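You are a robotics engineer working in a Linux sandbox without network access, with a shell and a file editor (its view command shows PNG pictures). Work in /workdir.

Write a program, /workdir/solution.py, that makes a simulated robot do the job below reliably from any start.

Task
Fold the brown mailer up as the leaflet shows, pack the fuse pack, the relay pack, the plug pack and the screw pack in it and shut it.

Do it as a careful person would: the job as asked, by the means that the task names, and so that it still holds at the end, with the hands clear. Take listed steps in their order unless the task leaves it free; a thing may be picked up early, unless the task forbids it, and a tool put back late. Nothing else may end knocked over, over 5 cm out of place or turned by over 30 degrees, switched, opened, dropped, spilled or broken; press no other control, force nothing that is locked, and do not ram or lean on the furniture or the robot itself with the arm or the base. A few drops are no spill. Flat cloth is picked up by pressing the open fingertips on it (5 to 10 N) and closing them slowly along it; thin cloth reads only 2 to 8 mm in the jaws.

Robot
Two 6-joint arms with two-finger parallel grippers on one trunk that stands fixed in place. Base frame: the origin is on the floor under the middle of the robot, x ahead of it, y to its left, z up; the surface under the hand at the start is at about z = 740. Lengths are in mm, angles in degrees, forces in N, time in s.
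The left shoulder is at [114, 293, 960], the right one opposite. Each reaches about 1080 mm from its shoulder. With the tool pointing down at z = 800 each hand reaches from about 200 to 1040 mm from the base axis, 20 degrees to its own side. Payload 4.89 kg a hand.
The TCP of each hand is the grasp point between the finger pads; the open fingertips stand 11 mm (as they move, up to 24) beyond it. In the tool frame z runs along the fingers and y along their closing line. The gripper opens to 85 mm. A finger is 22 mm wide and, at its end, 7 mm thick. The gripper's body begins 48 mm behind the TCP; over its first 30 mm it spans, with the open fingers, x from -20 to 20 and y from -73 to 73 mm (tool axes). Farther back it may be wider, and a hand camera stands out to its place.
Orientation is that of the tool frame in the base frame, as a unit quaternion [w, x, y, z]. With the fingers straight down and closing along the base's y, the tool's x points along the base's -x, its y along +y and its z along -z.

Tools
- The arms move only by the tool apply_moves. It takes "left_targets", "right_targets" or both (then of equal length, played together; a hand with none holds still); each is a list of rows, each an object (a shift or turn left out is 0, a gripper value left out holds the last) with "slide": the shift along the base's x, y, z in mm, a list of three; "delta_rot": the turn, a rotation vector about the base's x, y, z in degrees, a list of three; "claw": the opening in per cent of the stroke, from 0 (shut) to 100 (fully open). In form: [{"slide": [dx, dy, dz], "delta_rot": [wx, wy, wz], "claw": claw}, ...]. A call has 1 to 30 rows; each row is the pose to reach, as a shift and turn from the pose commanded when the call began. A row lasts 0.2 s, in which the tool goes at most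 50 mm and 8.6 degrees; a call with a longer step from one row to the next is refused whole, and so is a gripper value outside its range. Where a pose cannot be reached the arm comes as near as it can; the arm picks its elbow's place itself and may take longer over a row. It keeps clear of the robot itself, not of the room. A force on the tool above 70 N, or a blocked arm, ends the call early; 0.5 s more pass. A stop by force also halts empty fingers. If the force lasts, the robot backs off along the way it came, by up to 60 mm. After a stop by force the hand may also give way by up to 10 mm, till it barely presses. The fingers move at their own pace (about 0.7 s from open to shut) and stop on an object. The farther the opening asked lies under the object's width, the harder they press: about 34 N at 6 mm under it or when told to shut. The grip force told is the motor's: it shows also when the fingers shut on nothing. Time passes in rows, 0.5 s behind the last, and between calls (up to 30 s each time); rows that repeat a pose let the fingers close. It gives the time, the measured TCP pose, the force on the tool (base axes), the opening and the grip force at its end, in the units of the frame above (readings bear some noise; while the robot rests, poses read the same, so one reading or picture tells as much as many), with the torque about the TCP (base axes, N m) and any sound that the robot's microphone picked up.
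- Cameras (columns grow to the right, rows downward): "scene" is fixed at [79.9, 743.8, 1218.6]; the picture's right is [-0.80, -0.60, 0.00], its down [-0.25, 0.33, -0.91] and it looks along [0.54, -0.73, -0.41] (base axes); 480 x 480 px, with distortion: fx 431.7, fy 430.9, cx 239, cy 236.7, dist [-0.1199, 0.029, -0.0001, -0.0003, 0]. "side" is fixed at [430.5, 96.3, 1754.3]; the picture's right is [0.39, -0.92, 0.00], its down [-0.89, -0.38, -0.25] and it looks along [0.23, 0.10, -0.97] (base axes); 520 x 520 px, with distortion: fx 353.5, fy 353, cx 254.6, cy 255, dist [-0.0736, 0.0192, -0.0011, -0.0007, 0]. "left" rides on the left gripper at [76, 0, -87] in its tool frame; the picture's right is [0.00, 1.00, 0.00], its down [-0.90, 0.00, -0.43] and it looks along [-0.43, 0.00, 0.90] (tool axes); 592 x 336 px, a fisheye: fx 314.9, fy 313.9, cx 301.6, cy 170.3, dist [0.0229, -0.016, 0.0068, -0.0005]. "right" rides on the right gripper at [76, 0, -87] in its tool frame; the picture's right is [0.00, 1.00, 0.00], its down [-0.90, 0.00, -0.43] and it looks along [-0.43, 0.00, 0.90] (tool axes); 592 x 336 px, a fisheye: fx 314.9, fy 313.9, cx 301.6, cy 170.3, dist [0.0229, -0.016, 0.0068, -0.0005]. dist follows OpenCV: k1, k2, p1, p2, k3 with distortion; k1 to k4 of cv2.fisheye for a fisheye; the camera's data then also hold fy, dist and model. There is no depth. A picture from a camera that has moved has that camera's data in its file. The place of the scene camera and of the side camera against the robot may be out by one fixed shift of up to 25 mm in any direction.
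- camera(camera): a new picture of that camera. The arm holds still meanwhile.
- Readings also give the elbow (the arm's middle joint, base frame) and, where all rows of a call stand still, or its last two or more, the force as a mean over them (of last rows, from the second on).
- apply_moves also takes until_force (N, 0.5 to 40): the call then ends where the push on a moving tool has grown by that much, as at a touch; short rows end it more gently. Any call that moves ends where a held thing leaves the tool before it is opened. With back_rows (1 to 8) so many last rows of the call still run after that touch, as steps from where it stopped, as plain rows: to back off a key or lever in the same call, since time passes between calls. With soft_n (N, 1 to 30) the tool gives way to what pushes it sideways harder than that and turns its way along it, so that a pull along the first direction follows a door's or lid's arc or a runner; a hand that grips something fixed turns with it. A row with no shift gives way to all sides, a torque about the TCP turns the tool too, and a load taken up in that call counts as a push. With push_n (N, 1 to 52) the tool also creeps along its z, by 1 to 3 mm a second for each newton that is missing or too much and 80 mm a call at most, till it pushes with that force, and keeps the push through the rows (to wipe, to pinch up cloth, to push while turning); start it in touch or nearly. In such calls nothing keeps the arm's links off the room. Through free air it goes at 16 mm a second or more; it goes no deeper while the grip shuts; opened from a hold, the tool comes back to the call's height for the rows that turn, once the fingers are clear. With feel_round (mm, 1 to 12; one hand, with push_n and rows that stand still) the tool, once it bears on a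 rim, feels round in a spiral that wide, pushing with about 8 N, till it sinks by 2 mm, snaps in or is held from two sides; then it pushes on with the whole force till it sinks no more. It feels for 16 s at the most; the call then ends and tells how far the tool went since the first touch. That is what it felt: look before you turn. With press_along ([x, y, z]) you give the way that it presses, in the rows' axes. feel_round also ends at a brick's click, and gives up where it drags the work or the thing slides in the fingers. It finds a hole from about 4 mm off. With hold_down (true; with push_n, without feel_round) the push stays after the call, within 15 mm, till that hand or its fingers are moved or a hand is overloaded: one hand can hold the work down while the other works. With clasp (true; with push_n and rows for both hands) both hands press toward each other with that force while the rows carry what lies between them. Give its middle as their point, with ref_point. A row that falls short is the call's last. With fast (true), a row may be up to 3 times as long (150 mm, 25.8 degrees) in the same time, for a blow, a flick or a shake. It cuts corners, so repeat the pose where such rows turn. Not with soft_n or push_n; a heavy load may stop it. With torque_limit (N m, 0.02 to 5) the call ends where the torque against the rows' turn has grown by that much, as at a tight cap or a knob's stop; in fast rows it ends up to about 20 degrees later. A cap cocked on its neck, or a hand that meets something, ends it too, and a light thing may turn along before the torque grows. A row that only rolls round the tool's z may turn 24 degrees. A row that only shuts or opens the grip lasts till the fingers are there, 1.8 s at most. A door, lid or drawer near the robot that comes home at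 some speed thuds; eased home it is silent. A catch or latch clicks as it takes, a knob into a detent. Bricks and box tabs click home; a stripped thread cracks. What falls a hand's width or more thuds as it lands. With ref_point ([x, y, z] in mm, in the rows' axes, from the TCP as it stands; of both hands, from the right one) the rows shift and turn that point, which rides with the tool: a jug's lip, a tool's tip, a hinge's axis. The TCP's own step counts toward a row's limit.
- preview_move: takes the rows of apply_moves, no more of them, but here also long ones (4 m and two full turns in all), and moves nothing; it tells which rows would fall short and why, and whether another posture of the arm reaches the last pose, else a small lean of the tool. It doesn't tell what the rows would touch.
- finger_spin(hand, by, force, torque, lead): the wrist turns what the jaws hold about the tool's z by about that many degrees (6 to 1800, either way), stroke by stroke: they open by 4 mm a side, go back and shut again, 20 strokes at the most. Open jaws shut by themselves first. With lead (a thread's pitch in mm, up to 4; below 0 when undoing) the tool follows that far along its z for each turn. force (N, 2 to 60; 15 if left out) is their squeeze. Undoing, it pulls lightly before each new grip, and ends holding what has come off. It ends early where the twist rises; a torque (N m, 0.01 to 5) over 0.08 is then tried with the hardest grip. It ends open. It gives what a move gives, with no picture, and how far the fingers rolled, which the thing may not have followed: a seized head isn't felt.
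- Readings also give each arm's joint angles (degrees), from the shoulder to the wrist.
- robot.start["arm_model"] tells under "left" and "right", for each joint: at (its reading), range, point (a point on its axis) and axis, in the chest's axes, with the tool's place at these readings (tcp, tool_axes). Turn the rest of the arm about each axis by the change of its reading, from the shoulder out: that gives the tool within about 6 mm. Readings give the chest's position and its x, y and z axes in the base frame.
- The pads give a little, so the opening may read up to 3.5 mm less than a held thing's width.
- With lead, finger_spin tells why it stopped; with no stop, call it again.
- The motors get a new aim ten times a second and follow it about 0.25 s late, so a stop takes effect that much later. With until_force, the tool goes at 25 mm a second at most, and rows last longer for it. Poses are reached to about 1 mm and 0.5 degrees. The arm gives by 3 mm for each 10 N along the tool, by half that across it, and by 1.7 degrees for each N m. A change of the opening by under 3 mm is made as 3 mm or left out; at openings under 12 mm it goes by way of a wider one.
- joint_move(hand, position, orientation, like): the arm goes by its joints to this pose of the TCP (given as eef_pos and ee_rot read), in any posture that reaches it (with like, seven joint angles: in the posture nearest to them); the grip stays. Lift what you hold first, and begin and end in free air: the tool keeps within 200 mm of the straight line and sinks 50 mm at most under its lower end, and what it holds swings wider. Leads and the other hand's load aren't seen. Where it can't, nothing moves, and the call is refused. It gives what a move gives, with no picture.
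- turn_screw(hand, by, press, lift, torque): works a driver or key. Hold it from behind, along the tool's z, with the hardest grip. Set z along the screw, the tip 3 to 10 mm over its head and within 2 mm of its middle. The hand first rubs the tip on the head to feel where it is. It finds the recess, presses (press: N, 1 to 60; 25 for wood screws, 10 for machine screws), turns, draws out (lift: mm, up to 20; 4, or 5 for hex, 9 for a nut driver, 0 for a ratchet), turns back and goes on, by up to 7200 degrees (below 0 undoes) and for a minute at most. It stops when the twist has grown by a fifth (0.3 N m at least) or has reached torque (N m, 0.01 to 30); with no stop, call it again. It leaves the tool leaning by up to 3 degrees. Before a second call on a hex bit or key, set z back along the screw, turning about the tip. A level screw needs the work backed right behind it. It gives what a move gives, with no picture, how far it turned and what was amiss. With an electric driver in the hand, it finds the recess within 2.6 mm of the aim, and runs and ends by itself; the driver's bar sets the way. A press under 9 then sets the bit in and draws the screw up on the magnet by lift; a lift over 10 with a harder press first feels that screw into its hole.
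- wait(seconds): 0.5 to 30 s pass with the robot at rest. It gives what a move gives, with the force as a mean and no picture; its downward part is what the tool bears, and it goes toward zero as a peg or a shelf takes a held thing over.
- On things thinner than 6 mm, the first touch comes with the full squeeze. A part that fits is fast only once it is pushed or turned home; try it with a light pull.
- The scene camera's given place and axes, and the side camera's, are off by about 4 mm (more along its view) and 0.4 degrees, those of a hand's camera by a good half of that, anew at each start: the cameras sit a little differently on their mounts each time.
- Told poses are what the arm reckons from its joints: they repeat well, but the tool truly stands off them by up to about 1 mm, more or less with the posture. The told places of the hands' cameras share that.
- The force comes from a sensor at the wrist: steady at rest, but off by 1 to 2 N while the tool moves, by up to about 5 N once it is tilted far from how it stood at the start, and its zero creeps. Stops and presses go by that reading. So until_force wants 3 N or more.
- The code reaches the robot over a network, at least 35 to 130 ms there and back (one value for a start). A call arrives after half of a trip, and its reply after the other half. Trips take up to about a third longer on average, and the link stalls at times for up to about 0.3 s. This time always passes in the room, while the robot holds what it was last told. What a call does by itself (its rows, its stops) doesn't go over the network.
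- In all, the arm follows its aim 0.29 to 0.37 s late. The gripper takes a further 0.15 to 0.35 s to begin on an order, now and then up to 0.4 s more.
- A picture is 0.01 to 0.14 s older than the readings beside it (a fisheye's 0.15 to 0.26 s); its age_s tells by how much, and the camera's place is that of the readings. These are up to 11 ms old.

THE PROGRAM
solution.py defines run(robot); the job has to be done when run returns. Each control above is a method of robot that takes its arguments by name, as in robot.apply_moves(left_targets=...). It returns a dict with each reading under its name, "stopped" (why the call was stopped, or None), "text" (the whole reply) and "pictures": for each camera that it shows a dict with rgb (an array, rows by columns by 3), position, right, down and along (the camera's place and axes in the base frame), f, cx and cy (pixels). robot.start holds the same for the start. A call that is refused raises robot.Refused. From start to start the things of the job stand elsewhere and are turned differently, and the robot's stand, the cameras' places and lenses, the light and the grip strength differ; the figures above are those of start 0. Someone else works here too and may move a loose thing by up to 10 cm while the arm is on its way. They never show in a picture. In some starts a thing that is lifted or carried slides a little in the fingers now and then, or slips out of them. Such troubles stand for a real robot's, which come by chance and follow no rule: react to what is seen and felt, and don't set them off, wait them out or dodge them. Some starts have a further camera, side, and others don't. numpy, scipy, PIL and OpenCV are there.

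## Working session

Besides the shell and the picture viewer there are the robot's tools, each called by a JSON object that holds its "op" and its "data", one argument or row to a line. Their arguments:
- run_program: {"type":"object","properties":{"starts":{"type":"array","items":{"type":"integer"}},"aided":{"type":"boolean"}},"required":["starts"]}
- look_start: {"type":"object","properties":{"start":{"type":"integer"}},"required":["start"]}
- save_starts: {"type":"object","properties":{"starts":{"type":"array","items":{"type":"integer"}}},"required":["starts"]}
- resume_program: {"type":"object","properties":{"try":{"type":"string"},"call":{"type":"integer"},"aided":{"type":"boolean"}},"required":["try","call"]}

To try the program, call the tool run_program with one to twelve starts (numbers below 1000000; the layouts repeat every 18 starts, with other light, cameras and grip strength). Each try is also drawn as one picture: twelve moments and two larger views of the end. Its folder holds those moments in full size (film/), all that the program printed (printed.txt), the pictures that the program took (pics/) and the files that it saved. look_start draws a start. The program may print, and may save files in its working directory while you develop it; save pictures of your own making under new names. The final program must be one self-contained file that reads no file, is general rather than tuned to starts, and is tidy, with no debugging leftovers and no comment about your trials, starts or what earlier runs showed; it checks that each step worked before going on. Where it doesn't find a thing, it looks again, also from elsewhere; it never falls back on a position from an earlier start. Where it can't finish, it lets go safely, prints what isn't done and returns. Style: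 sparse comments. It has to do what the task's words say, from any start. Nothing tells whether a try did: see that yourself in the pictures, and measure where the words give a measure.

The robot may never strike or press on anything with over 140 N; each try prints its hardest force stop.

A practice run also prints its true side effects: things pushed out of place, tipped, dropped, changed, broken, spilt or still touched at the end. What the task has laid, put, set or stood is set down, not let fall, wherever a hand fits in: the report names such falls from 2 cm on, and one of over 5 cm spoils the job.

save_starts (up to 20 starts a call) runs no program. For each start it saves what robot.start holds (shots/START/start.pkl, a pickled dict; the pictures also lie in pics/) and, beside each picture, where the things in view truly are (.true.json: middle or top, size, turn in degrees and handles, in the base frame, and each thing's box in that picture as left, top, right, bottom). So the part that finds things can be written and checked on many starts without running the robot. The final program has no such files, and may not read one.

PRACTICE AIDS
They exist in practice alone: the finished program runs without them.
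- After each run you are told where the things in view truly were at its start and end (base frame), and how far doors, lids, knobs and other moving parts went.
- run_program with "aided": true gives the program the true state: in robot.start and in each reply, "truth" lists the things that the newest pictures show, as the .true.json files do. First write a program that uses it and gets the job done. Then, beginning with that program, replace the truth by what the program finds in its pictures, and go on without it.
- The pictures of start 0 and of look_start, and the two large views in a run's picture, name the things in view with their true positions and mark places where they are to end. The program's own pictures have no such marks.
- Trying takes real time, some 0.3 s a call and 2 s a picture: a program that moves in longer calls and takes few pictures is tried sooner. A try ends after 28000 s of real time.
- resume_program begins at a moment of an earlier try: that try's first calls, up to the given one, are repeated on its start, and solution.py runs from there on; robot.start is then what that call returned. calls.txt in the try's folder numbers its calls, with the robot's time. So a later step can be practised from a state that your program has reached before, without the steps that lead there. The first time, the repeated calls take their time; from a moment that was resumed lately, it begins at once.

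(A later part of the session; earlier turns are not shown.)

```bash
cd /workdir; ls; ls dev; wc -l dev/base.py dev/model.py dev/paths.py dev/see.py dev/job.py dev/fold2.py; cat dev/base.py
```

```text
dev
dev_047
dev_old
pics
runs
shots
solution.py
start0
L
S
a.png
b.png
base.py
cam.py
chk.py
col.py
dbg.py
dbg.sh
e1.py
e2.py
e3.py
e4.py
e5.py
e6.py
e7.py
e8.py
e9.py
fold.py
fold2.py
geo.py
job.py
m0.png
m1.png
mk.sh
mock.py
model.py
mont.py
o012.png
o016.png
o1.py
o2.py
o3.py
o4.py
o5.py
o6.py
o7.py
o8.py
o9.py
off.sh
paths.py
res.sh
see.py
seq.py
summ.py
t1.py
tv.py
  194 dev/base.py
   52 dev/model.py
  167 dev/paths.py
  247 dev/see.py
  275 dev/job.py
  403 dev/fold2.py
 1338 total
"""Fold a roll-end mailer from its flat blank, pack four packs in it and shut it. Units: mm, degrees, N."""
import re
from functools import partial

import cv2
import numpy as np
from scipy.optimize import least_squares
from scipy.spatial.transform import Rotation

HANDS = ('left', 'right')
HAND = {-1: 'left', 1: 'right'}
SIDE = {-1: 'L', 1: 'R'}
STROKE = 85.2
TABLE_GUESS = 740


class Stuck(Exception):
    """A step cannot be done."""


class Blocked(Stuck):
    """A move was stopped or fell short."""


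class Slipped(Stuck):
    """A carried thing left the fingers."""


def V(*a):
    return np.array(a, float)


def unit(v):
    return np.asarray(v, float) / np.linalg.norm(v)


def sin(a):
    return np.sin(np.radians(a))


def cos(a):
    return np.cos(np.radians(a))


def wrap(a, period=360):
    return (a + period / 2) % period - period / 2


def steps(a, b, most):
    return np.linspace(a, b, int(np.ceil(abs(b - a) / most)) + 1)


def turned(vector):
    return Rotation.from_rotvec(np.radians(vector)).as_matrix()


def turn_of(R):
    return np.degrees(Rotation.from_matrix(R).as_rotvec())


def Rx(a):
    return turned((a, 0, 0))


def Ry(a):
    return turned((0, a, 0))


def Rz(a):
    return turned((0, 0, a))


UP = V(0, 0, 1)
DOWN = np.diag([-1., 1., -1.])


def tip_len(gap):
    """How far the fingertips stand beyond the TCP."""
    return np.sqrt(57.5 ** 2 - (37 - (STROKE - min(gap, STROKE)) / 2) ** 2) - 33


class Frame:
    def __init__(self, origin, yaw):
        self.o, self.yaw, self.M = np.array(origin, float), yaw, Rz(yaw)

    def P(self, *p):
        return self.o + self.M @ np.ravel(p)

    def inv(self, p):
        return (p - self.o) @ self.M


class Arms:
    """Moves both hands through absolute poses, each a (place, rotation, gap); None keeps a part as it is."""

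    def __init__(self, robot):
        self.robot, self.last = robot, robot.start
        self.p, self.R, self.presses = {}, {}, {}
        self.heard = ''
        for h in HANDS:
            self.sync(h)

    def sync(self, h):
        self.p[h], self.R[h] = self.pos(h), self.rot(h)

    def pos(self, h):
        return V(*self.last[h + '_eef_pos'])

    def rot(self, h):
        return Rotation.from_quat(np.roll(self.last[h + '_ee_rot'], -1)).as_matrix()

    def gap(self, h):
        return self.last[h + '_finger_gap']

    def force(self, h):
        return V(*self.last[h + '_contact_force'])

    def tips(self, h):
        return self.pos(h) + self.rot(h)[:, 2] * tip_len(self.gap(h))

    def rows(self, ways, step, hold):
        now = {h: (self.p[h], self.R[h]) for h in ways}
        rows = {h: [] for h in ways}
        for i in range(max(map(len, ways.values()))):
            legs = {}
            for h, way in ways.items():
                p, R, gap = way[min(i, len(way) - 1)]
                p0, R0 = now[h]
                now[h] = (p0 if p is None else p, R0 if R is None else R)
                legs[h] = (p0, R0, now[h][0] - p0, turn_of(now[h][1] @ R0.T), gap)
            n = max(1, *(int(np.ceil(max(np.linalg.norm(d) / step, np.linalg.norm(w) / 8) - 1e-6)) for _, _, d, w, _ in legs.values()))
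            for h, (p0, R0, d, w, gap) in legs.items():
                rows[h] += [(p0 + d * k / n, turned(w * k / n) @ R0, gap) for k in range(1, n + 1)]
        return {h: r + r[-1:] * hold for h, r in rows.items()}

    def row(self, h, p, R, gap):
        row = {'slide': (p - self.p[h]).tolist(), 'delta_rot': turn_of(R @ self.R[h].T).tolist()}
        if gap is not None:
            row['claw'] = float(np.clip(gap / STROKE * 100, 0, 100))
        return row

    def play(self, rows, options):
        self.last = self.robot.apply_moves(**{h + '_targets': [self.row(h, *pose) for pose in rows[h]] for h in rows}, **options)
        self.heard += ' '.join(re.findall('heard:.*', self.last['text']))
        stopped = self.last['stopped'] or ''
        for h in HANDS:
            if stopped or h in rows and 'push_n' in options:
                self.sync(h)
            elif h in rows:
                self.p[h], self.R[h] = rows[h][-1][:2]
        if any(np.linalg.norm(self.pos(h) - self.p[h]) > 22 for h in rows):
            raise Blocked('a hand fell short of its aim')
        return stopped

    def move(self, ways, step=40, hold=0, carrying=False, **options):
        """Play the hands' lists of poses together. Tells whether a touch that was asked for ended the move.
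        After a stop by a passing force the move goes on slowly."""
        rows = self.rows(ways, step, hold)
        self.presses = {h: force for h, force in self.presses.items() if h not in ways}
        stops = overloads = 0
        while any(rows.values()):
            stopped = self.play({h: r[:30] for h, r in rows.items()}, options)
            if not stopped:
                rows = {h: r[30:] for h, r in rows.items()}
                continue
            stops += 1
            if 'passed its limit' in stopped:
                overloads += 1
                step = min(step, 12)
                for h, force in list(self.presses.items()):
                    self.press(h, force)
            elif 'held thing left' in stopped:
                if carrying:
                    raise Slipped('a pack slipped out of the fingers')
            elif 'until_force' in options:
                return True
            else:
                raise Blocked(stopped)
            if overloads > 1 or stops > 5:
                raise Blocked(stopped)
            row = int((re.findall(r'row (\d+)', stopped) or [1])[0])
            rows = self.rows({h: r[row - 1:] or r[-1:] for h, r in rows.items()}, step, 0)
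        return False

    def follow(self, h, way, **options):
        return self.move({h: way}, **options)

    def go(self, h, p=None, R=None, gap=None, **options):
        return self.move({h: [(p, R, gap)]}, **options)
    def press(self, h, force):
        """Push straight down till this hand is moved again."""
        self.go(h, push_n=force, hold_down=True, hold=3, press_along=[0, 0, -1])
        self.presses[h] = force
```

```bash
cd /workdir; cat dev/model.py dev/paths.py
```

```text
# The blank, in its own frame: u along the floor, v toward the lid, z up from the table.
CARD = 2.6
MID = CARD / 2
SIDE_U, WALL_V, EAR_U, WING_U = 93.2, 54.0, 89.6, 82.0
HEIGHT, LID_LEN, FLAP_LEN = 59.1, 104.8, 54.0
TOP_U, INNER_U, END_U, TAB_U = 152.5, 159.2, 216.3, 218.9
LID_V = WALL_V + HEIGHT
FLAP_V = LID_V + LID_LEN

def _mirror(half):
    return half + [(-u, v) for u, v in half[::-1]]

def _die_line():
    """name: (parent, point on the crease, crease axis, outline)"""
    d = {'floor': (None, None, None, _mirror([(SIDE_U, -WALL_V), (SIDE_U, WALL_V)])),
         'front': ('floor', (0, -WALL_V), (-1, 0), _mirror([(3.8, -103.6), (7.2, -105.8), (9.5, -109.2), (10.3, -LID_V), (EAR_U, -LID_V), (EAR_U, -WALL_V)])),
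         'back': ('floor', (0, WALL_V), (1, 0), _mirror([(EAR_U, WALL_V), (EAR_U, LID_V)])),
         'lid': ('back', (0, LID_V), (1, 0), _mirror([(WING_U, LID_V), (WING_U, FLAP_V)])),
         'flap': ('lid', (0, FLAP_V), (1, 0), _mirror([(77.5, FLAP_V), (77.5, 252), (76, 259.5), (71.5, 266), (65, 270.5), (57.5, 272)]))}
    ear = [(EAR_U, 56.5), (135.3, 56.5), (139.7, 60), (139.7, 96), (114, 110), (EAR_U, 111.5)]
    wing = [(WING_U, 115.5), (90, 116.5), (99.8, 121.5), (109.5, 129.6), (119.4, 140.5), (126.4, 150.3), (132, 161), (132, 195), (WING_U, 211.5)]
    inner = [(INNER_U, 51.6), (END_U, 48.5), (END_U, 38), (TAB_U, 37), (TAB_U, 20), (END_U, 19)]
    for s, k in ((-1, 'L'), (1, 'R')):
        def put(name, parent, u, outline):
            d[name + k] = (parent, (s * u, 0), (0, -s), [(s * a, b) for a, b in outline])
        put('fear', 'front', EAR_U, [(a, -b) for a, b in ear])
        put('bear', 'back', EAR_U, ear)
        put('wing', 'lid', WING_U, wing)
        put('outer', 'floor', SIDE_U, [(SIDE_U, -55), (TOP_U, -55), (TOP_U, 55), (SIDE_U, 55)])
        put('top', 'outer' + k, TOP_U, [(TOP_U, -52), (INNER_U, -52), (INNER_U, 52), (TOP_U, 52)])
        put('inner', 'top' + k, INNER_U, [(u, -v) for u, v in inner] + inner[::-1])
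    return d

DIE = _die_line()

def placements(angles):
    """name: (R, t) that carry a panel from the flat blank to its folded place."""
    out = {}
    for name, (parent, point, axis, _) in DIE.items():
        if parent is None:
            out[name] = (np.eye(3), np.zeros(3))
            continue
        Rp, tp = out[parent]
        R = turned(V(*axis, 0) * angles.get(name, 0))
        c = V(*point, MID)
        out[name] = (Rp @ R, Rp @ (c - R @ c) + tp)
    return out

PACK_HEIGHT = 17
# name: length, width, range of hue
PACKS = {'fuse': (60, 40, (-20, 16)), 'relay': (56, 36, (202, 235)), 'plug': (58, 38, (110, 158)), 'screw': (52, 34, (44, 70))}

# Hand poses in the blank's frame. UPRIGHT: fingers down, closing along u, camera toward the front wall.
UPRIGHT = np.array([[0, -1, 0], [-1, 0, 0], [0, 0, -1.]])

def lean(side=0, front=0, turn=0):
    return Rx(front) @ Ry(side) @ Rz(turn) @ UPRIGHT

def corners(gap, fingers=(-1, 1)):
    """Fingertip corners in the tool frame, from the middle of the tips."""
    h = gap / 2
    return np.array([(x * w, f * y, z) for f in fingers for x in (-1, 1) for w, y, z in ((11, h, 0), (11, h + 6.5, 0), (10, h + 12, -6))])

def against(point, normal, R, gap=0):
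    """Where the middle of the tips is when they touch a plane from the side of its normal."""
    return np.asarray(point, float) - normal * (corners(gap) @ R.T @ normal).min()

def finger_on(point, normal, R, finger):
    """Where one finger's inner tip edge is when its nearest corners touch a plane at a point."""
    k = corners(0, (finger,)) @ R.T
    low = (k @ normal).min()
    near = k[k @ normal < low + 1.5].mean(0)
    return point - near + normal * (near @ normal - low)

def at(B, tip, R, gap=0):
    return (B.P(tip) - B.M @ R[:, 2] * tip_len(gap), B.M @ R, gap)

def back_off(pose, by):
    return (pose[0] - pose[1][:, 2] * by, pose[1], pose[2])

def shifted(pose, by):
    return (pose[0] + by, pose[1], pose[2])

def above(pose, z):
    return shifted(pose, UP * max(0, z - pose[0][2]))

def press_pose(B, u, v, R, gap=0, z=CARD):
    return at(B, against((u, v, z), UP, R, gap), R, gap)

def floor_pose(B):
    """The right hand on the floor between the raised walls, leaning away from the left hand's work."""
    return press_pose(B, 26, -2, lean(20.5, 7.5, 43))

def wall_top_pose(B, s, gap=14):
    """The edge of one fingertip on top of a finished side wall, the hand clear of the lid's way."""
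    R = lean(35 * s)
    return at(B, finger_on(V(s * 90.5, -16, HEIGHT + CARD), UP, R, s) - s * R[:, 1] * gap / 2, R, gap)

def scoop_pose(E, length, a, finger, yaw, roll, depth=0, gap=40, turn=0, x=None, front=0):
    """One finger's narrow side on the free edge of a panel that stands at angle a.
    E lies on the crease with y toward the floor; the edge meets the finger `depth` above its tip."""
    R = Rx(front) @ Rz(yaw) @ Ry(roll)
    side = finger * (gap / 2 + 6)
    x = side if x is None else x
    if a <= 90:
        edge = V(x, -length * cos(a) - MID * sin(a), length * sin(a)) - R @ V(0, 0, depth)
    else:
        r = length - depth
        edge = V(x, -r * cos(a) - MID * sin(a), r * sin(a) - MID * cos(a) + MID * min(1, (a - 90) / 20))
    return at(E, edge - R @ V(side, 11, 0), R @ lean(turn=turn), gap)

def back_wall_pose(B, a, s=1):
    k = np.interp(a, [100, 135], [0, 1])
    r = 47
    u = s * (66 - 36 * k)
    R = Rx(np.clip(a - 90, -32, 0)) @ Ry(s * (50 - 45 * k)) @ Rx(np.interp(a, [90, 115, 150], [-19, -24, -5])) @ UPRIGHT
    n = V(0, sin(a), -cos(a))
    c = V(u, WALL_V + r * cos(a), MID + r * sin(a)) + MID * n
    k = corners(0) @ R.T
    k = k[k @ n < (k @ n).min() + 3].mean(0)
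    return at(B, against(c - k + n * (k @ n), n, R), R)

def wall_pose(B, w, a, u, R, inside, r=45):
    """Shut fingertips on one face of the front (w = -1) or back wall when it stands at angle a."""
    n = V(0, w * sin(a), -cos(a)) * (-1 if inside else 1)
    return at(B, against(V(u, w * (WALL_V + r * cos(a)), MID + r * sin(a)) + MID * n, n, R), R)

def ear_pose(B, s, w, a, hinge, r, z, side, front):
    R = Rz(s * w * np.interp(a, [-55, 15], [35, 0])) @ lean(side * s, np.interp(a, [40, 100], [0, front]))
    n = V(s * sin(a), w * cos(a), 0)
    c = V(s * (hinge + r * cos(a)), w * (WALL_V - r * sin(a)), z) + MID * n
    return at(B, against(c, n, R), R)

def roll_pose(B, s, outer, bend, gap=56, v=-16):
    """The inner finger on the side's last panel, the outer finger behind the outer wall."""
    way = lambda a: V(s * cos(a), 0, sin(a))
    a = outer + bend
    r = np.interp(bend, [160, 180], [41, 27])
    n = V(s * sin(a), 0, -cos(a))
    crease = V(s * SIDE_U, v, MID) + HEIGHT * way(outer)
    c = crease + (INNER_U - TOP_U) * way(outer + min(90, bend * .7)) + r * way(a) + MID * n
    tilt = np.interp(a, [40, 100, 180, 220, 248, 252, 270], [58, 30, 18, 0, -18, -18, 0])
    R = lean(s * tilt)
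    pad = finger_on(c, n, R, s)
    if bend > 80:
        wide = (SIDE_U + MID - s * pad[0]) / cos(tilt) if tilt > 0 else (pad - crease) @ R[:, 1] * s + MID
        gap = min(gap, wide + np.interp(bend, [85, 120, 150, 165], [6, .7, .7, -1]))
    return at(B, pad - s * R[:, 1] * gap / 2, R, gap)

def lid_frame(lid):
    """Along the lid from its crease, and out of its outer face."""
    return V(0, -sin(lid), cos(lid)), V(0, cos(lid), sin(lid))

LID_HINGE = V(0, WALL_V, MID + HEIGHT)

def flap_pinch_pose(B, s, flap, gap, depth=30, u=0):
    hinge = LID_HINGE + V(u, 0, LID_LEN)
    return at(B, hinge + lid_frame(flap)[0] * (FLAP_LEN - depth), lean(0, flap, 90 * s), gap)

def corner_pose(B, s, lid, flap, u=0, r=34):
    """One fingertip on the flap, the other on the lid, both from outside."""
    along, out = lid_frame(lid)
    hinge = LID_HINGE + V(u, 0, 0) + along * LID_LEN
    down, n = lid_frame(lid + flap)
    R = lean(0, np.interp(lid, [0, 65], [-12, 30]), 90 * s)
    pad = finger_on(hinge + down * r + n * MID, n, R, s)
    across = -s * R[:, 1]
    gap = ((hinge - pad) @ out + MID) / (across @ out) + np.interp(flap, [85, 110], [5, 0])
    return at(B, pad + across * gap / 2, R, gap)

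def lid_pose(B, s, lid, gap, u=0, r=70):
    """The rear fingertip on the lid."""
    along, out = lid_frame(lid)
    R = lean(0, np.interp(lid, [65, 90], [30, 8]), 90 * s)
    pad = LID_HINGE + V(u, 0, 0) + along * r + out * MID
    return at(B, pad + s * R[:, 1] * gap / 2, R, gap)

EYE = V(76, 0, -87)

def eye_pose(target, distance, turn=0, tilt=0, gap=85):
    """The hand camera at a distance from a point that shows clear of the fingers."""
    R = Rz(turn) @ Ry(tilt) @ DOWN
    return (np.asarray(target, float) - R @ (EYE + distance * V(-sin(16), 0, cos(16))), R, gap)

def watch_pose(B, s, out=0):
    """The camera out over one side of the box, from where walls, ears and wings stand against the table."""
    return at(B, (s * (135 + out), 0, 165), lean(s * 8, 0, s * 80), 30)

def top_view(B, s):
    """The way to a view from above, which shows how the wings and the flap stand."""
    return [at(B, (s * 135, 0, 290), lean(0, 0, s * 80), 30), at(B, (-s * 30, 10, 310), lean(-s * 18, 0, s * 80), 85)]

def low_view(B, s):
    """The way to a view along the top of the box, which shows a lid that stands ajar."""
    return [at(B, (s * 215, -10, 100), lean(s * 40, 0, s * 80), 85)]

NOTCH = V(122, 122, 0)

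def stretch(h, point):
    """The level way from an arm's first joint to a point."""
    return (point - (60, 420 if h == 'left' else -420, 0)) * (1, 1, 0)

def notch_pose(B, h, s, z, out=0):
    """Shut fingertips in the notch between a back ear and a wing of the flat blank; far out the hand leans to reach it."""
    tip = (NOTCH + (out, out / 5, z)) * (s, 1, 1)
    way = stretch(h, B.P(tip)) @ B.M
    tilt = np.interp(np.linalg.norm(way), [865, 1000], [0, 35])
    R = turned(np.cross(unit(way), UP) * tilt) @ lean(turn=180 * (HAND[s] != h))
    return at(B, against(tip, UP, R), R)

def pack_pose(middle, yaw, height, gap):
    """The fingers beside a pack, their tips a little over its underside; the hand leans toward its camera."""
    return at(Frame(middle - UP * height / 2, yaw - 90), (0, 0, max(6.5, height - 18)), lean(0, 13), gap)

# Pairs of views: (point ahead and out to the hand's side), distance, turn, tilt.
SURVEY = (((560, 250), 520, 0, 5), ((720, 270), 470, 75, 12), ((720, 100), 430, -75, -10))
WIDER_SURVEY = (((800, 200), 460, 0, -5), ((800, 450), 460, 0, -5), ((520, 480), 460, 0, 10))
CLOSE_SURVEY = (((50, 170), 360, 0, 0), ((50, 150), 340, 75, 34), ((50, 90), 320, -75, -12))
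```

```bash
cd /workdir; cat dev/see.py
```

```text
def gripper_parts(gap):
    t, h = tip_len(gap), gap / 2
    box = lambda xs, ys, zs: [(x, y, z) for x in xs for y in ys for z in zs]
    parts = []
    for f in (-1, 1):
        parts.append(box((-11, 11), (f * h, f * (h + 13)), (t - 45, t)))
        parts.append(box((-20, 20), (f * h, f * (h + 32)), (t - 40, t - 58)) + box((-20, 20), (0, f * 70), (-62, -86)))
    return [np.array(p, float) for p in parts + [box((-55, 45), (-45, 45), (-75, -300)), box((40, 100), (-15, 15), (-80, -120))]]

class View:
    """One picture of a hand camera. fix: the camera's true shift and turn on its mount."""

    def __init__(self, pic, hand, grippers, fix):
        self.hand, self.pic, self.fix = hand, pic, fix
        self.place = np.array(pic['position'], float)
        self.axes = np.column_stack([pic['right'], pic['down'], pic['along']]).astype(float)
        rgb = cv2.GaussianBlur(np.asarray(pic['rgb'], np.float32), (0, 0), .6)
        self.size = rgb.shape[:2]
        self.hue, self.sat, self.val = cv2.split(cv2.cvtColor(rgb / 255, cv2.COLOR_RGB2HSV))
        self.warm = (rgb[..., 0] - rgb[..., 2]) / (rgb.sum(-1) + 30)
        self.rgb = rgb
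        self.card = (self.warm > .04) & (self.hue > 18) & (self.hue < 70) & (self.val > .15)
        hidden = np.zeros(self.size, np.uint8)
        for h, (p, R, gap) in grippers.items():
            for part in gripper_parts(gap)[:4 if h == hand else None]:
                part = ((part[:, None] * 3 + part) / 4).reshape(-1, 3) @ R.T + p
                part = part[(part - self.place) @ self.axes[:, 2] > 5]
                if len(part) > 2:
                    cv2.fillConvexPoly(hidden, cv2.convexHull(self.project(part).round().astype(np.int32)), 1)
        self.seen = cv2.dilate(hidden, np.ones((11, 11), np.uint8)) == 0

    def pose(self):
        return self.place + self.axes @ self.fix[:3], self.axes @ turned(self.fix[3:])

    def project(self, points):
        place, axes = self.pose()
        x, y, z = np.moveaxis((points - place) @ axes, -1, 0)
        r = np.hypot(x, y) + 1e-9
        t = np.minimum(np.arctan2(r, z), 1.5)
        k = t * np.polyval([*self.pic['dist'][3::-1], 1], t * t) / r
        return np.stack([x * k * self.pic['f'] + self.pic['cx'], y * k * self.pic['fy'] + self.pic['cy']], -1)

    def on_plane(self, pixels, z):
        K = np.array([[self.pic['f'], 0, self.pic['cx']], [0, self.pic['fy'], self.pic['cy']], [0, 0, 1.]])
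        flat = cv2.fisheye.undistortPoints(np.asarray(pixels, float).reshape(-1, 1, 2), K, np.array(self.pic['dist'][:4], float))[:, 0]
        place, axes = self.pose()
        rays = np.c_[flat, np.ones(len(flat))] @ axes.T
        return place + rays * ((z - place[2]) / np.minimum(rays[:, 2], -1e-3))[:, None]

    def sample(self, image, pixels, outside=0):
        at = np.asarray(pixels, np.float32)
        return cv2.remap(image.astype(np.float32), at[..., 0], at[..., 1], cv2.INTER_LINEAR, borderValue=outside)

def _rims():
    out = {}
    for name, (*_, outline) in DIE.items():
        points, ways = [], []
        for a, b in zip(np.array(outline, float), np.roll(outline, -1, 0)):
            n = int(np.ceil(np.linalg.norm(b - a) / 5))
            points += [V(*(a + (b - a) * (k + .5) / n), MID) for k in range(n)]
            ways += [V(*unit(b - a), 0)] * n
        out[name] = np.array(points), np.array(ways)
    return out

RIMS = _rims()
RIM_ENDS = np.cumsum([len(p) for p, _ in RIMS.values()])[:-1]

def rim(B, angles):
    """Points along all panel edges in the base frame, with the edges' directions and the panels' normals."""
    parts = [(RIMS[n][0] @ R.T + t, RIMS[n][1] @ R.T, np.tile(R[:, 2], (len(RIMS[n][0]), 1))) for n, (R, t) in placements(angles).items()]
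    points, ways, normals = (np.vstack(x) @ B.M.T for x in zip(*parts))
    return points + B.o, ways, normals

def silhouette(size, points, normals, project):
    mask = np.zeros(size, np.uint8)
    for face in (-MID, 0, MID):
        for outline in np.split(np.round(project(points + face * normals) * 8).astype(np.int32), RIM_ENDS):
            cv2.fillPoly(mask, [outline], 1, shift=3)
    return mask

def search_mailer(views, B, angles, yaws, cell=5):
    """The place and yaw at which the mailer's shadow on the table best matches the card that is seen."""
    xs, ys, half = np.arange(-100, 1500, cell), np.arange(-900, 900, cell), 400 // cell
    grid = np.stack([*np.meshgrid(xs, ys), np.full((len(ys), len(xs)), B.o[2])], -1)
    evidence = [v.sample((v.card * 2. - 1) * v.seen, v.project(grid)) for v in views]
    best = (-np.inf, B)
    for yaw in yaws:
        points, _, normals = rim(Frame(B.o, yaw), angles)
        score = 0
        for v, seen in zip(views, evidence):
            eye = v.pose()[0]
            shadow = lambda P: (eye + (P - eye) * ((eye[2] - B.o[2]) / np.maximum(eye[2] - P[:, 2:], 40)) - B.o)[:, :2] / cell + half
            shape = silhouette((2 * half + 1,) * 2, points, normals, shadow)
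            score = score + cv2.matchTemplate(seen, 2. * shape.astype(np.float32) - cv2.dilate(shape, np.ones((7, 7), np.uint8)), cv2.TM_CCORR)
        j, i = np.unravel_index(score.argmax(), score.shape)
        if score[j, i] > best[0]:
            best = (score[j, i], Frame((xs[i + half], ys[j + half], B.o[2]), yaw))
    return best[1]

def mismatch(views, B, angles):
    """The share of the mailer's expected area in which the pictures disagree."""
    points, _, normals = rim(B, angles)
    wrong = area = 0
    for v in views:
        shape = silhouette(v.size, points, normals, v.project) > 0
        wrong += np.count_nonzero(shape & ~v.card & v.seen) - np.count_nonzero(shape & v.card & v.seen)
        area += np.count_nonzero(v.card & v.seen)
    return 1 + wrong / max(area, 1)

def likeliest_angle(views, B, angles, name):
    """A crease's angle as expected, unless another explains the pictures clearly better."""
    return min([angles[name], *range(-40, 121, 5)], key=lambda a: mismatch(views, B, {**angles, name: a}) + .01 * (a != angles[name]))

def edge_matches(v, B, angles, reach):
    """Rim points on the silhouette, each with its face, its outward direction and the edge seen nearest to it."""
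    points, ways, normals = rim(B, angles)
    shape = silhouette(v.size, points, normals, v.project)
    mid = v.project(points)
    way = v.project(points + ways) - mid
    long = np.linalg.norm(way, axis=1)
    across = way[:, ::-1] * (1, -1) / (long[:, None] + 1e-9)
    index = np.tile(np.arange(len(points)), 2)
    across = np.vstack([across, -across])
    face = MID * np.sign(((v.project(points + normals) - mid)[index] * across).sum(1))
    start = v.project(points[index] + face[:, None] * normals[index])
    line = lambda ts: start[:, None] + across[:, None] * np.asarray(ts)[:, None]
    keep = (v.sample(shape, line([2, 4, 7])) < .5).all(1) & (v.sample(shape, line([-.7]))[:, 0] > .5) & (long[index] > .15)
    keep &= (v.sample(v.seen, line([-4, 0, 4])) > .9).all(1)
    index, across, face, start = index[keep], across[keep], face[keep], start[keep]
    if not len(index):
        return index, face, across, start, 0
    ts = np.arange(-reach - 3, reach + 3.1, .5)
    warm, card = v.sample(v.warm, line(ts)), v.sample(v.card, line(ts))
    drop = np.where((card[:, :-12] > .5) & (card[:, 12:] < .5), warm[:, 3:-9] - warm[:, 9:-3], 0)
    k = (drop * (1 - .4 * abs(ts[6:-6]) / reach)).argmax(1)
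    rows = np.arange(len(k))[:, None]
    near = k[:, None] + np.arange(13)
    fall = np.maximum(-np.diff(warm[rows, near], axis=1), 0) ** 2
    shift = (fall * (ts[near][:, 1:] - .25)).sum(1) / (fall.sum(1) + 1e-12)
    found = drop[rows[:, 0], k] > .03
    return index[found], face[found], across[found], (start + across * shift[:, None])[found], len(index)

def fit_mailer(views, B, angles, free=(), calibrate=False):
    """Refine the mailer's place, the free angles and, if asked, the camera mounts on the silhouette's edges.
    Returns the frame, the angles, the share of the silhouette that fits and the place's spread in mm."""
    fixes = list({v.hand: v.fix for v in views}.values()) if calibrate else []
    x = np.r_[B.o[:2], B.yaw, 0, [angles.get(n, 0) for n in free], np.ravel(fixes)]
    prior = x.copy()
    sigma = np.r_[5, 5, 2.5, .4, [8] * len(free), [2.5, 2.5, 2.5, .25, .25, .25] * len(fixes)]
    def state(x):
        for k, fix in enumerate(fixes):
            fix[:] = x[4 + len(free) + 6 * k:][:6]
        return Frame((*x[:2], B.o[2]), x[2]), {**angles, **dict(zip(free, x[4:]))}
    for reach in (16, 12, 8, 5, 3, 3):
        matches = [edge_matches(v, *state(x), reach) for v in views]
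        def misses(x):
            points, _, normals = rim(*state(x))
            return np.concatenate([((v.project(points[i] + face[:, None] * normals[i]) - at) * across).sum(1) + x[3]
                                   for v, (i, face, across, at, _) in zip(views, matches)])
        r = misses(x)
        J = np.column_stack([(misses(x + d) - r) / .05 for d in np.eye(len(x)) * .05])
        move = np.zeros(len(x))
        for _ in range(4):
            weight = .3 / (1 + ((r + J @ move) / (reach / 4)) ** 2) ** 2
            H = J.T @ (J * weight[:, None]) + np.diag(sigma ** -2)
            move = -np.linalg.solve(H, J.T @ (weight * r) + (x - prior) / sigma ** 2)
        x = x + move
    r = misses(x)
    spread = np.sqrt(np.diag(np.linalg.inv(H)))
    share = np.count_nonzero(abs(r) < 1.5) / max(1, sum(m[4] for m in matches))
    INFO.update(r=r, x=x, spread=spread, matches=matches)
    return *state(x), share, np.linalg.norm(spread[:3] * (1, 1, 2))

class Pack:
    """A pack as seen: middle, yaw of its longer level side, and its size along that, across it and upward."""

    def __init__(self, name, place, yaw, size, miss):
        self.name, self.place, self.yaw, self.size, self.miss = name, place, yaw, size, miss

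def pack_blobs(v, name, mailer):
    low, high = PACKS[name][2]
    mask = ((v.hue - low) % 360 < high - low) & (v.sat > .3) & (v.val > .12)
    if name == 'screw':
        card = (mailer > 0) & v.card & v.seen
        usual = np.median(v.warm[card]) if card.any() else .13
        mask &= (cv2.dilate(mailer, np.ones((9, 9), np.uint8)) == 0) | (v.warm > usual + .07) & (v.hue > 46)
    mask = cv2.morphologyEx(mask.astype(np.uint8), cv2.MORPH_CLOSE, np.ones((5, 5), np.uint8))
    for contour in cv2.findContours(mask, cv2.RETR_EXTERNAL, cv2.CHAIN_APPROX_NONE)[0]:
        hull = cv2.convexHull(contour)
        whole = v.sample(v.seen, contour.transpose(1, 0, 2) + .01).mean() > .97 and (contour > 0).all()
        if cv2.contourArea(hull) > 120 and whole:
            yield hull[:, 0].astype(float)

def over_floor(B, point):
    return (abs(B.inv(point)[:2]) < (SIDE_U, WALL_V)).all()

def find_pack(views, name, B, angles):
    """The best match of a block, lying on any face on the table or in the box, with a patch of the pack's colour."""
    length, width, _ = PACKS[name]
    ways = np.array([(cos(a), sin(a)) for a in range(0, 360, 10)])
    cube = np.array([(x, y, z) for x in (-.5, .5) for y in (-.5, .5) for z in (-.5, .5)])
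    lies = {(length, width, PACK_HEIGHT): 1, (length, PACK_HEIGHT, width): 1.6, (width, PACK_HEIGHT, length): 1.8}
    points, _, normals = rim(B, angles)
    best = None
    for v in views:
        for hull in pack_blobs(v, name, silhouette(v.size, points, normals, v.project)):
            extent = (hull @ ways.T).max(0) + .3
            for level in (0, CARD, CARD + PACK_HEIGHT, CARD + 2 * PACK_HEIGHT):
                flat = v.on_plane(hull, B.o[2] + level + PACK_HEIGHT / 2)
                middle, sides, turn = cv2.minAreaRect(flat[:, :2].astype(np.float32))
                if not (35 < max(sides) < 130 and 250 < middle[0] < 1150 and abs(middle[1]) < 750) or over_floor(B, V(*middle, 0)) != (level > 0):
                    continue
                pixel = np.linalg.norm(flat.mean(0) - v.place) / v.pic['f']
                for size, doubt in lies.items():
                    z = B.o[2] + level + size[2] / 2
                    misses = lambda x: (v.project(cube * size @ Rz(x[2]).T + V(*x[:2], z)) @ ways.T).max(0) - extent + x[3]
                    fit = min((least_squares(misses, [*middle, turn + t, 0], bounds=([-np.inf] * 3 + [-1.2], [np.inf] * 3 + [1.2]), max_nfev=15) for t in (0, 90)), key=lambda f: f.cost)
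                    miss = (np.sqrt(np.mean(fit.fun ** 2)) + .3) * pixel * doubt
                    if miss < 3.5 and (best is None or miss < best.miss):
                        best = Pack(name, V(*fit.x[:2], z), fit.x[2], size, miss)
    return best

def find_limits(views, B):
    """The x of the table's front edge and of the leaflet's foot, each None if it is not seen."""
    cell = 4
    xs, ys = np.arange(200, 1300, cell), np.arange(-480, 480, cell)
    grid = np.stack([*np.meshgrid(xs, ys), np.full((len(ys), len(xs)), B.o[2])], -1)
    points, _, normals = rim(B, {})
    steps, feet = [], []
    for v in views:
        pixels = v.project(grid)
        mailer = cv2.dilate(silhouette(v.size, points, normals, v.project), np.ones((11, 11), np.uint8)) > 0
        free = v.sample(v.seen & ~mailer, pixels) > .9
        colour = np.log(v.sample(v.rgb, pixels) + 20)
        step = np.linalg.norm(colour[:, 4:] - colour[:, :-4], axis=-1) + 2 * abs(np.diff(colour[:, 4:] - colour[:, :-4], axis=-1)).sum(-1)
        steps.append(np.where(free[:, 4:] & free[:, :-4], step, np.nan))
        table = np.median(v.val[v.seen & ~mailer])
        white = (v.sample((v.val > min(.92, table * 1.3)) & (v.sat < .17), pixels) > .5) & free & (xs > B.P(0, 80, 0)[0])
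        joined = cv2.morphologyEx(white.astype(np.uint8), cv2.MORPH_CLOSE, np.ones((5, 5), np.uint8))
        feet += [xs[x] for x, _, w, h, area in cv2.connectedComponentsWithStats(joined)[2][1:] if h * cell > 120 and area * cell ** 2 > 5000]
    steps = np.vstack(steps)
    strength = [np.median(c[c >= 0]) if np.count_nonzero(c >= 0) > 80 and x < B.P(0, 55, 0)[0] else 0 for x, c in zip(xs[2:], steps.T)]
    INFO.update(strength=np.array(strength), feet=feet)
    edges = [k for k in range(3, len(strength) - 3) if strength[k] > .3 and strength[k] == max(strength[k - 3:k + 4])]
    return xs[2 + edges[-1]] if edges else None, min(feet, default=None)
INFO = {}
```

```bash
cd /workdir; cat dev/job.py
```

```text
PIVOT = V(0, 45, 0)
CAGE_PLAY = 2.5
OUTLINE = np.vstack([points for points, _ in RIMS.values()])


class Bench:
    """What is known of the things on the table, and the means to look at them and to handle the packs."""

    def __init__(self, robot):
        self.A = Arms(robot)
        self.fix = {h: np.zeros(6) for h in HANDS}
        self.B = Frame((650, 0, TABLE_GUESS), -90)
        self.angles = {}
        self.packs = {}
        self.edge = self.foot = self.carried = None

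    def snap(self, *hands):
        A = self.A
        A.last = A.robot.wait(seconds=.5)
        grippers = {h: (A.pos(h), A.rot(h), A.gap(h)) for h in HANDS}
        return [View(A.robot.camera(camera=h)['pictures'][h], h, grippers, self.fix[h]) for h in hands]

    def rise(self, hands, height):
        A = self.A
        ways = {h: [above((A.p[h], None, None), self.B.o[2] + height)] for h in hands if A.p[h][2] < self.B.o[2] + height - 5}
        if ways:
            A.move(ways)

    def views_from(self, plan, x=0, y=0):
        views = []
        for (ahead, out), distance, turn, tilt in plan:
            self.A.move({h: [eye_pose((x + ahead, y + s * out, self.B.o[2]), distance, s * turn, tilt)] for h, s in zip(HANDS, (1, -1))})
            views += self.snap(*HANDS)
        return views

    def locate(self, views, yaws=None, **options):
        """Fit the mailer where it is believed to be and, failing that, search the table for it."""
        angles = self.angles
        for search in (False, True)[yaws is not None:]:
            B = search_mailer(views, self.B, angles, self.B.yaw + np.arange(-50, 51, 5) if yaws is None else yaws) if search else self.B
            B, found, share, spread = fit_mailer(views, B, angles, **options)
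            self.note(f'fit search={search} share {share:.2f} spread {spread:.1f}', B, found)
            if share > .62 and spread < 2.5:
                self.B, self.angles = B, found
                return True
        return False

    def survey(self):
        """Find the blank, the packs, the table's front edge and the leaflet, and gauge the table's height."""
        views = []
        for plan in (SURVEY, WIDER_SURVEY):
            views += self.views_from(plan)
            if self.locate(views, range(-180, 180, 5), calibrate=True):
                self.packs = {name: find_pack(views, name, self.B, {}) for name in PACKS}
                self.edge, self.foot = find_limits(views, self.B)
                if all(self.packs.values()) and self.edge and self.foot:
                    break
        else:
            raise Stuck('the blank, a pack, the leaflet or the edge of the table was not found')
        self.note(f'limits {self.edge} {self.foot}')
        middle = self.B.P(0, 30, 0)
        h = HANDS[int(middle[1] < 0)]
        self.A.follow(h, [at(Frame(middle, -90), (0, 0, z), UPRIGHT) for z in (120, 22)], hold=1)
        if not self.touch(h, -UP, 40):
            raise Stuck('the table was not felt')
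        self.B.o[2] = self.A.tips(h)[2] - CARD
        self.note(f'table {self.B.o[2]:.1f}')
        self.stand_by(h)

    def touch(self, h, way, reach, force=5, **options):
        return self.A.go(h, self.A.p[h] + way * reach, until_force=force, step=2.5 if reach < 45 else 4, **options)

    def stand_by(self, *hands):
        self.rise(hands, 200)
        self.A.move({h: [(V(560, 330 if h == 'left' else -330, self.B.o[2] + 240), DOWN, None)] for h in hands})

    def hunt(self, name):
        """Look over the whole table for a pack that is not where it was."""
        for plan in (SURVEY, WIDER_SURVEY):
            self.rise(HANDS, 260)
            views = self.views_from(plan)
            pack = find_pack(views, name, self.B, self.angles)
            if pack:
                self.packs[name] = pack
                self.stand_by(*HANDS)
                return
        raise Stuck(f'the {name} pack was not found')

    def hand_for(self, pack):
        return HANDS[int(pack.place[1] < self.B.o[1])]

    def boxed(self, pack):
        return bool(self.angles) and over_floor(self.B, pack.place)

    def awkward(self, pack):
        """Whether a pack stands on its side, or lies where the gripper would meet a wall of the box."""
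        u, v, _ = abs(self.B.inv(pack.place))
        if self.boxed(pack):
            cramped = u > 34 or v > 22 or abs(wrap(pack.yaw - self.B.yaw - 90, 180)) > 20
        else:
            cramped = bool(self.angles) and u < 160 and v < 120
        return cramped or pack.size[2] > PACK_HEIGHT

    def shove(self, pack):
        """Drag a pack away from the box under the fingertips; one that stands on its side falls flat."""
        A, B, h = self.A, self.B, self.hand_for(pack)
        s = 1 if h == 'right' else -1
        way = B.M[:, 0] * s if self.angles else V(0, -s, 0)
        thin = Rz(pack.yaw)[:, 1]
        if pack.size[2] > PACK_HEIGHT and abs(thin @ way) < .7:
            way = thin * np.sign(thin[0])
        top = Frame(pack.place + UP * pack.size[2] / 2, B.yaw if self.angles else -90)
        pose = lambda z: at(top, (0, 0, z), lean(10 * s, 0, 80 * s))
        A.follow(h, [pose(130), pose(20)], hold=1)
        self.touch(h, -UP, 30)
        A.go(h, A.p[h] - UP * 2)
        A.go(h, A.p[h] + way * 70, step=10)
        self.note('SHOVED')
        pack.place = pack.place + way * 60
        self.rise([h], 130)

    def grasp(self, name, tries=8):
        """Take a pack by its width, looking again on the way down. Returns the hand, or None."""
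        A = self.A
        for _ in range(tries):
            pack = self.packs[name]
            h = self.hand_for(pack)
            self.rise([h], 110)
            for height, leeway in ((120, 25), (34, 6)):
                yaw = wrap(pack.yaw, 180)
                gap = pack.size[1] + (8 if self.boxed(pack) else 18)
                A.follow(h, [shifted(pack_pose(pack.place, yaw, pack.size[2], gap), UP * height)])
                seen = find_pack(self.snap(h), name, self.B, self.angles)
                self.note(f'{name} at {height}', seen)
                if not seen:
                    self.hunt(name)
                    break
                moved = np.linalg.norm(seen.place - pack.place) + abs(wrap(seen.yaw - pack.yaw, 180))
                pack = self.packs[name] = seen
                if self.awkward(pack):
                    if self.boxed(pack):
                        return None
                    self.shove(pack)
                    break
                if moved > leeway:
                    self.note('MOVED')
                    break
            else:
                pose = pack_pose(pack.place, yaw + wrap(pack.yaw - yaw, 180), pack.size[2], gap)
                A.follow(h, [shifted(pose, UP * 22)])
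                if not A.follow(h, [pose], until_force=8, step=5):
                    A.go(h, gap=pack.size[1] - 8)
                    self.note('grasped')
                    if abs(A.gap(h) - pack.size[1] + 1) < 4:
                        self.carried = h
                        return h
                self.note('RETRY grasp')
                A.go(h, gap=gap + 3)
        return None

    def set_down(self, h, gap):
        """Lower the held pack till it bears, and let it go."""
        A = self.A
        self.touch(h, -UP, A.tips(h)[2] - self.B.o[2], 6, carrying=True)
        A.go(h, gap=gap)
        self.carried = None

    def deliver(self, h, pack, way, room):
        """Carry the held pack along a way and set it down. Tells whether it stayed in the fingers."""
        A = self.A
        try:
            A.follow(h, [(p, R, None) for p, R, _ in way[:-1]], step=30, carrying=True)
            A.follow(h, [(*way[-1][:2], None)], step=15, carrying=True)
            if A.gap(h) < pack.size[1] - 5:
                raise Slipped('a pack slipped out of the fingers')
            self.set_down(h, pack.size[1] + room)
        except Slipped:
            self.note('SLIP')
            self.carried = None
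            return False
        pack.place = A.tips(h) + UP * 2
        return True

    def route(self, B, goal):
        """The next stroke toward the goal, clear of the leaflet: frames of the blank, and each hand's notch.
        The hands change notches where the line between them points at the robot."""
        turn = wrap(goal.yaw - B.yaw)
        last = abs(turn) <= 95
        yaws = steps(B.yaw, B.yaw + turn + (np.clip(turn, -CAGE_PLAY, CAGE_PLAY) if last else -np.sign(turn) * 90), 4)
        notch = dict(zip(HANDS, (-1, 1) if sin(yaws.mean()) < 0 else (1, -1)))
        if abs(sin(B.yaw)) < .4 and max(np.linalg.norm(stretch(h, B.P(NOTCH * (s, 1, 1)))) for h, s in notch.items()) > 950:
            notch, yaws, last = {h: -s for h, s in notch.items()}, yaws[:1], False
        start, end = B.P(PIVOT), goal.P(PIVOT)
        x = min(end[0], self.foot - 14 - max(((OUTLINE - PIVOT) @ Rz(a)[0]).max() for a in yaws))
        spots = [V(x, end[1] - (NOTCH - PIVOT)[1] * cos(a), end[2]) for a in yaws]
        line = lambda a, b: np.linspace(a, b, int(np.linalg.norm(b - a) / 10) + 2)
        corner = V(min(start[0], x), *start[1:])
        way = [(p, B.yaw) for p in [*line(start, corner), *line(corner, spots[0])]] + list(zip(spots, yaws))
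        way += [(p, yaws[-1]) for p in line(spots[-1], end)] if last else []
        return [Frame(p - Rz(a) @ PIVOT, a) for p, a in way], notch

    def work_place(self):
        """Where the arms can reach every crease: ahead of the robot, the lid away from it."""
        x = min(np.clip(self.edge + WALL_V + 10, 615, 635), self.foot - FLAP_V - FLAP_LEN - 20)
        if x < self.edge + 40:
            raise Stuck('there is no room to fold between the edge of the table and the leaflet')
        return Frame((x, -5, self.B.o[2]), -90)

    def make_room(self, goal):
        """Move the packs out of the blank's way and the hands' way."""
        frames = [self.B]
        for _ in range(3):
            frames += self.route(frames[-1], goal)[0]
        swept = np.vstack([OUTLINE[::3] @ F.M.T + F.o for F in frames])[:, :2]
        def in_way(p, margin=0):
            u, v, _ = goal.inv(p)
            return abs(u) < 300 + margin and v < 190 + margin or np.linalg.norm(swept - p[:2], axis=1).min() < 58 + margin
        for _ in range(10):
            pack = min((p for p in self.packs.values() if in_way(p.place)), key=lambda p: -abs(p.place[1]), default=None)
            if not pack:
                return
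            h = self.grasp(pack.name)
            if not h:
                raise Stuck(f'the {pack.name} pack could not be grasped')
            pack = self.packs[pack.name]
            others = [p.place for p in self.packs.values() if p is not pack]
            spots = [V(x, y, pack.place[2]) for x in range(max(self.edge + 70, 480), 830, 20) for y in range(-490, 491, 20)]
            spots = [p for p in spots if not in_way(p, 25) and min(np.linalg.norm(p - q) for q in others) > 105]
            spot = min(spots, key=lambda p: np.linalg.norm(p - pack.place))
            end = pack_pose(spot, 0, pack.size[2], pack.size[1])
            if self.deliver(h, pack, [(self.A.p[h] + UP * 26, None, None), shifted(end, UP * 26), shifted(end, UP * 12)], 16):
                pack.yaw = 0
            else:
                self.hunt(pack.name)
            self.rise([h], 120)
            self.note('parked')
            if abs(self.A.p[h][1]) < 300:
                self.stand_by(h)
        raise Stuck('the packs could not be moved aside')

    def slide_blank(self, frames, notch):
        """Cage the blank between two fingertips that stand in its notches, and take it along."""
        A, B = self.A, self.B
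        self.rise(HANDS, 120)
        A.move({h: [notch_pose(B, h, s, 130, 40), notch_pose(B, h, s, 70, 20)] for h, s in notch.items()})
        if not self.locate(self.snap(*HANDS)) or np.linalg.norm(self.B.o - B.o) + 2 * abs(self.B.yaw - B.yaw) > 12:
            return
        B = self.B
        A.move({h: [notch_pose(B, h, s, 5, 16)] for h, s in notch.items()}, hold=1)
        z = {}
        for h in HANDS:
            aim = A.pos(h)[2] - 5
            z[h] = (A.pos(h)[2] - aim if self.touch(h, -UP, 9) else 0) - 1.3
        self.note(f'caging {V(*z.values())}')
        A.move({h: [notch_pose(B, h, s, z[h], 16)] + [notch_pose(F, h, s, z[h]) for F in [B] + frames[1:]] for h, s in notch.items()}, step=11)
        self.B = frames[-1]
        self.note('slid')
        A.move({h: [notch_pose(self.B, h, s, z[h], 8), notch_pose(self.B, h, s, 120, 30)] for h, s in notch.items()})

    def bring_blank(self):
        for _ in range(8):
            goal = self.work_place()
            self.make_room(goal)
            x, y, _ = self.B.o - goal.o
            if abs(x) < 9 and abs(y) < 15 and abs(wrap(self.B.yaw - goal.yaw)) < 3:
                if self.locate(self.views_from(CLOSE_SURVEY, *goal.o[:2]), calibrate=True) and np.linalg.norm(self.B.o - goal.o) < 40:
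                    self.B = Frame(self.B.o, wrap(self.B.yaw))
                    return
                continue
            self.slide_blank(*self.route(self.B, goal))
            self.stand_by(*HANDS)
            if not self.locate(self.views_from(CLOSE_SURVEY[:1], *goal.o[:2])) and not self.locate(self.views_from(SURVEY), range(-180, 180, 5)):
                raise Stuck('the blank was lost from sight')
        raise Stuck('the blank could not be brought before the robot')
```

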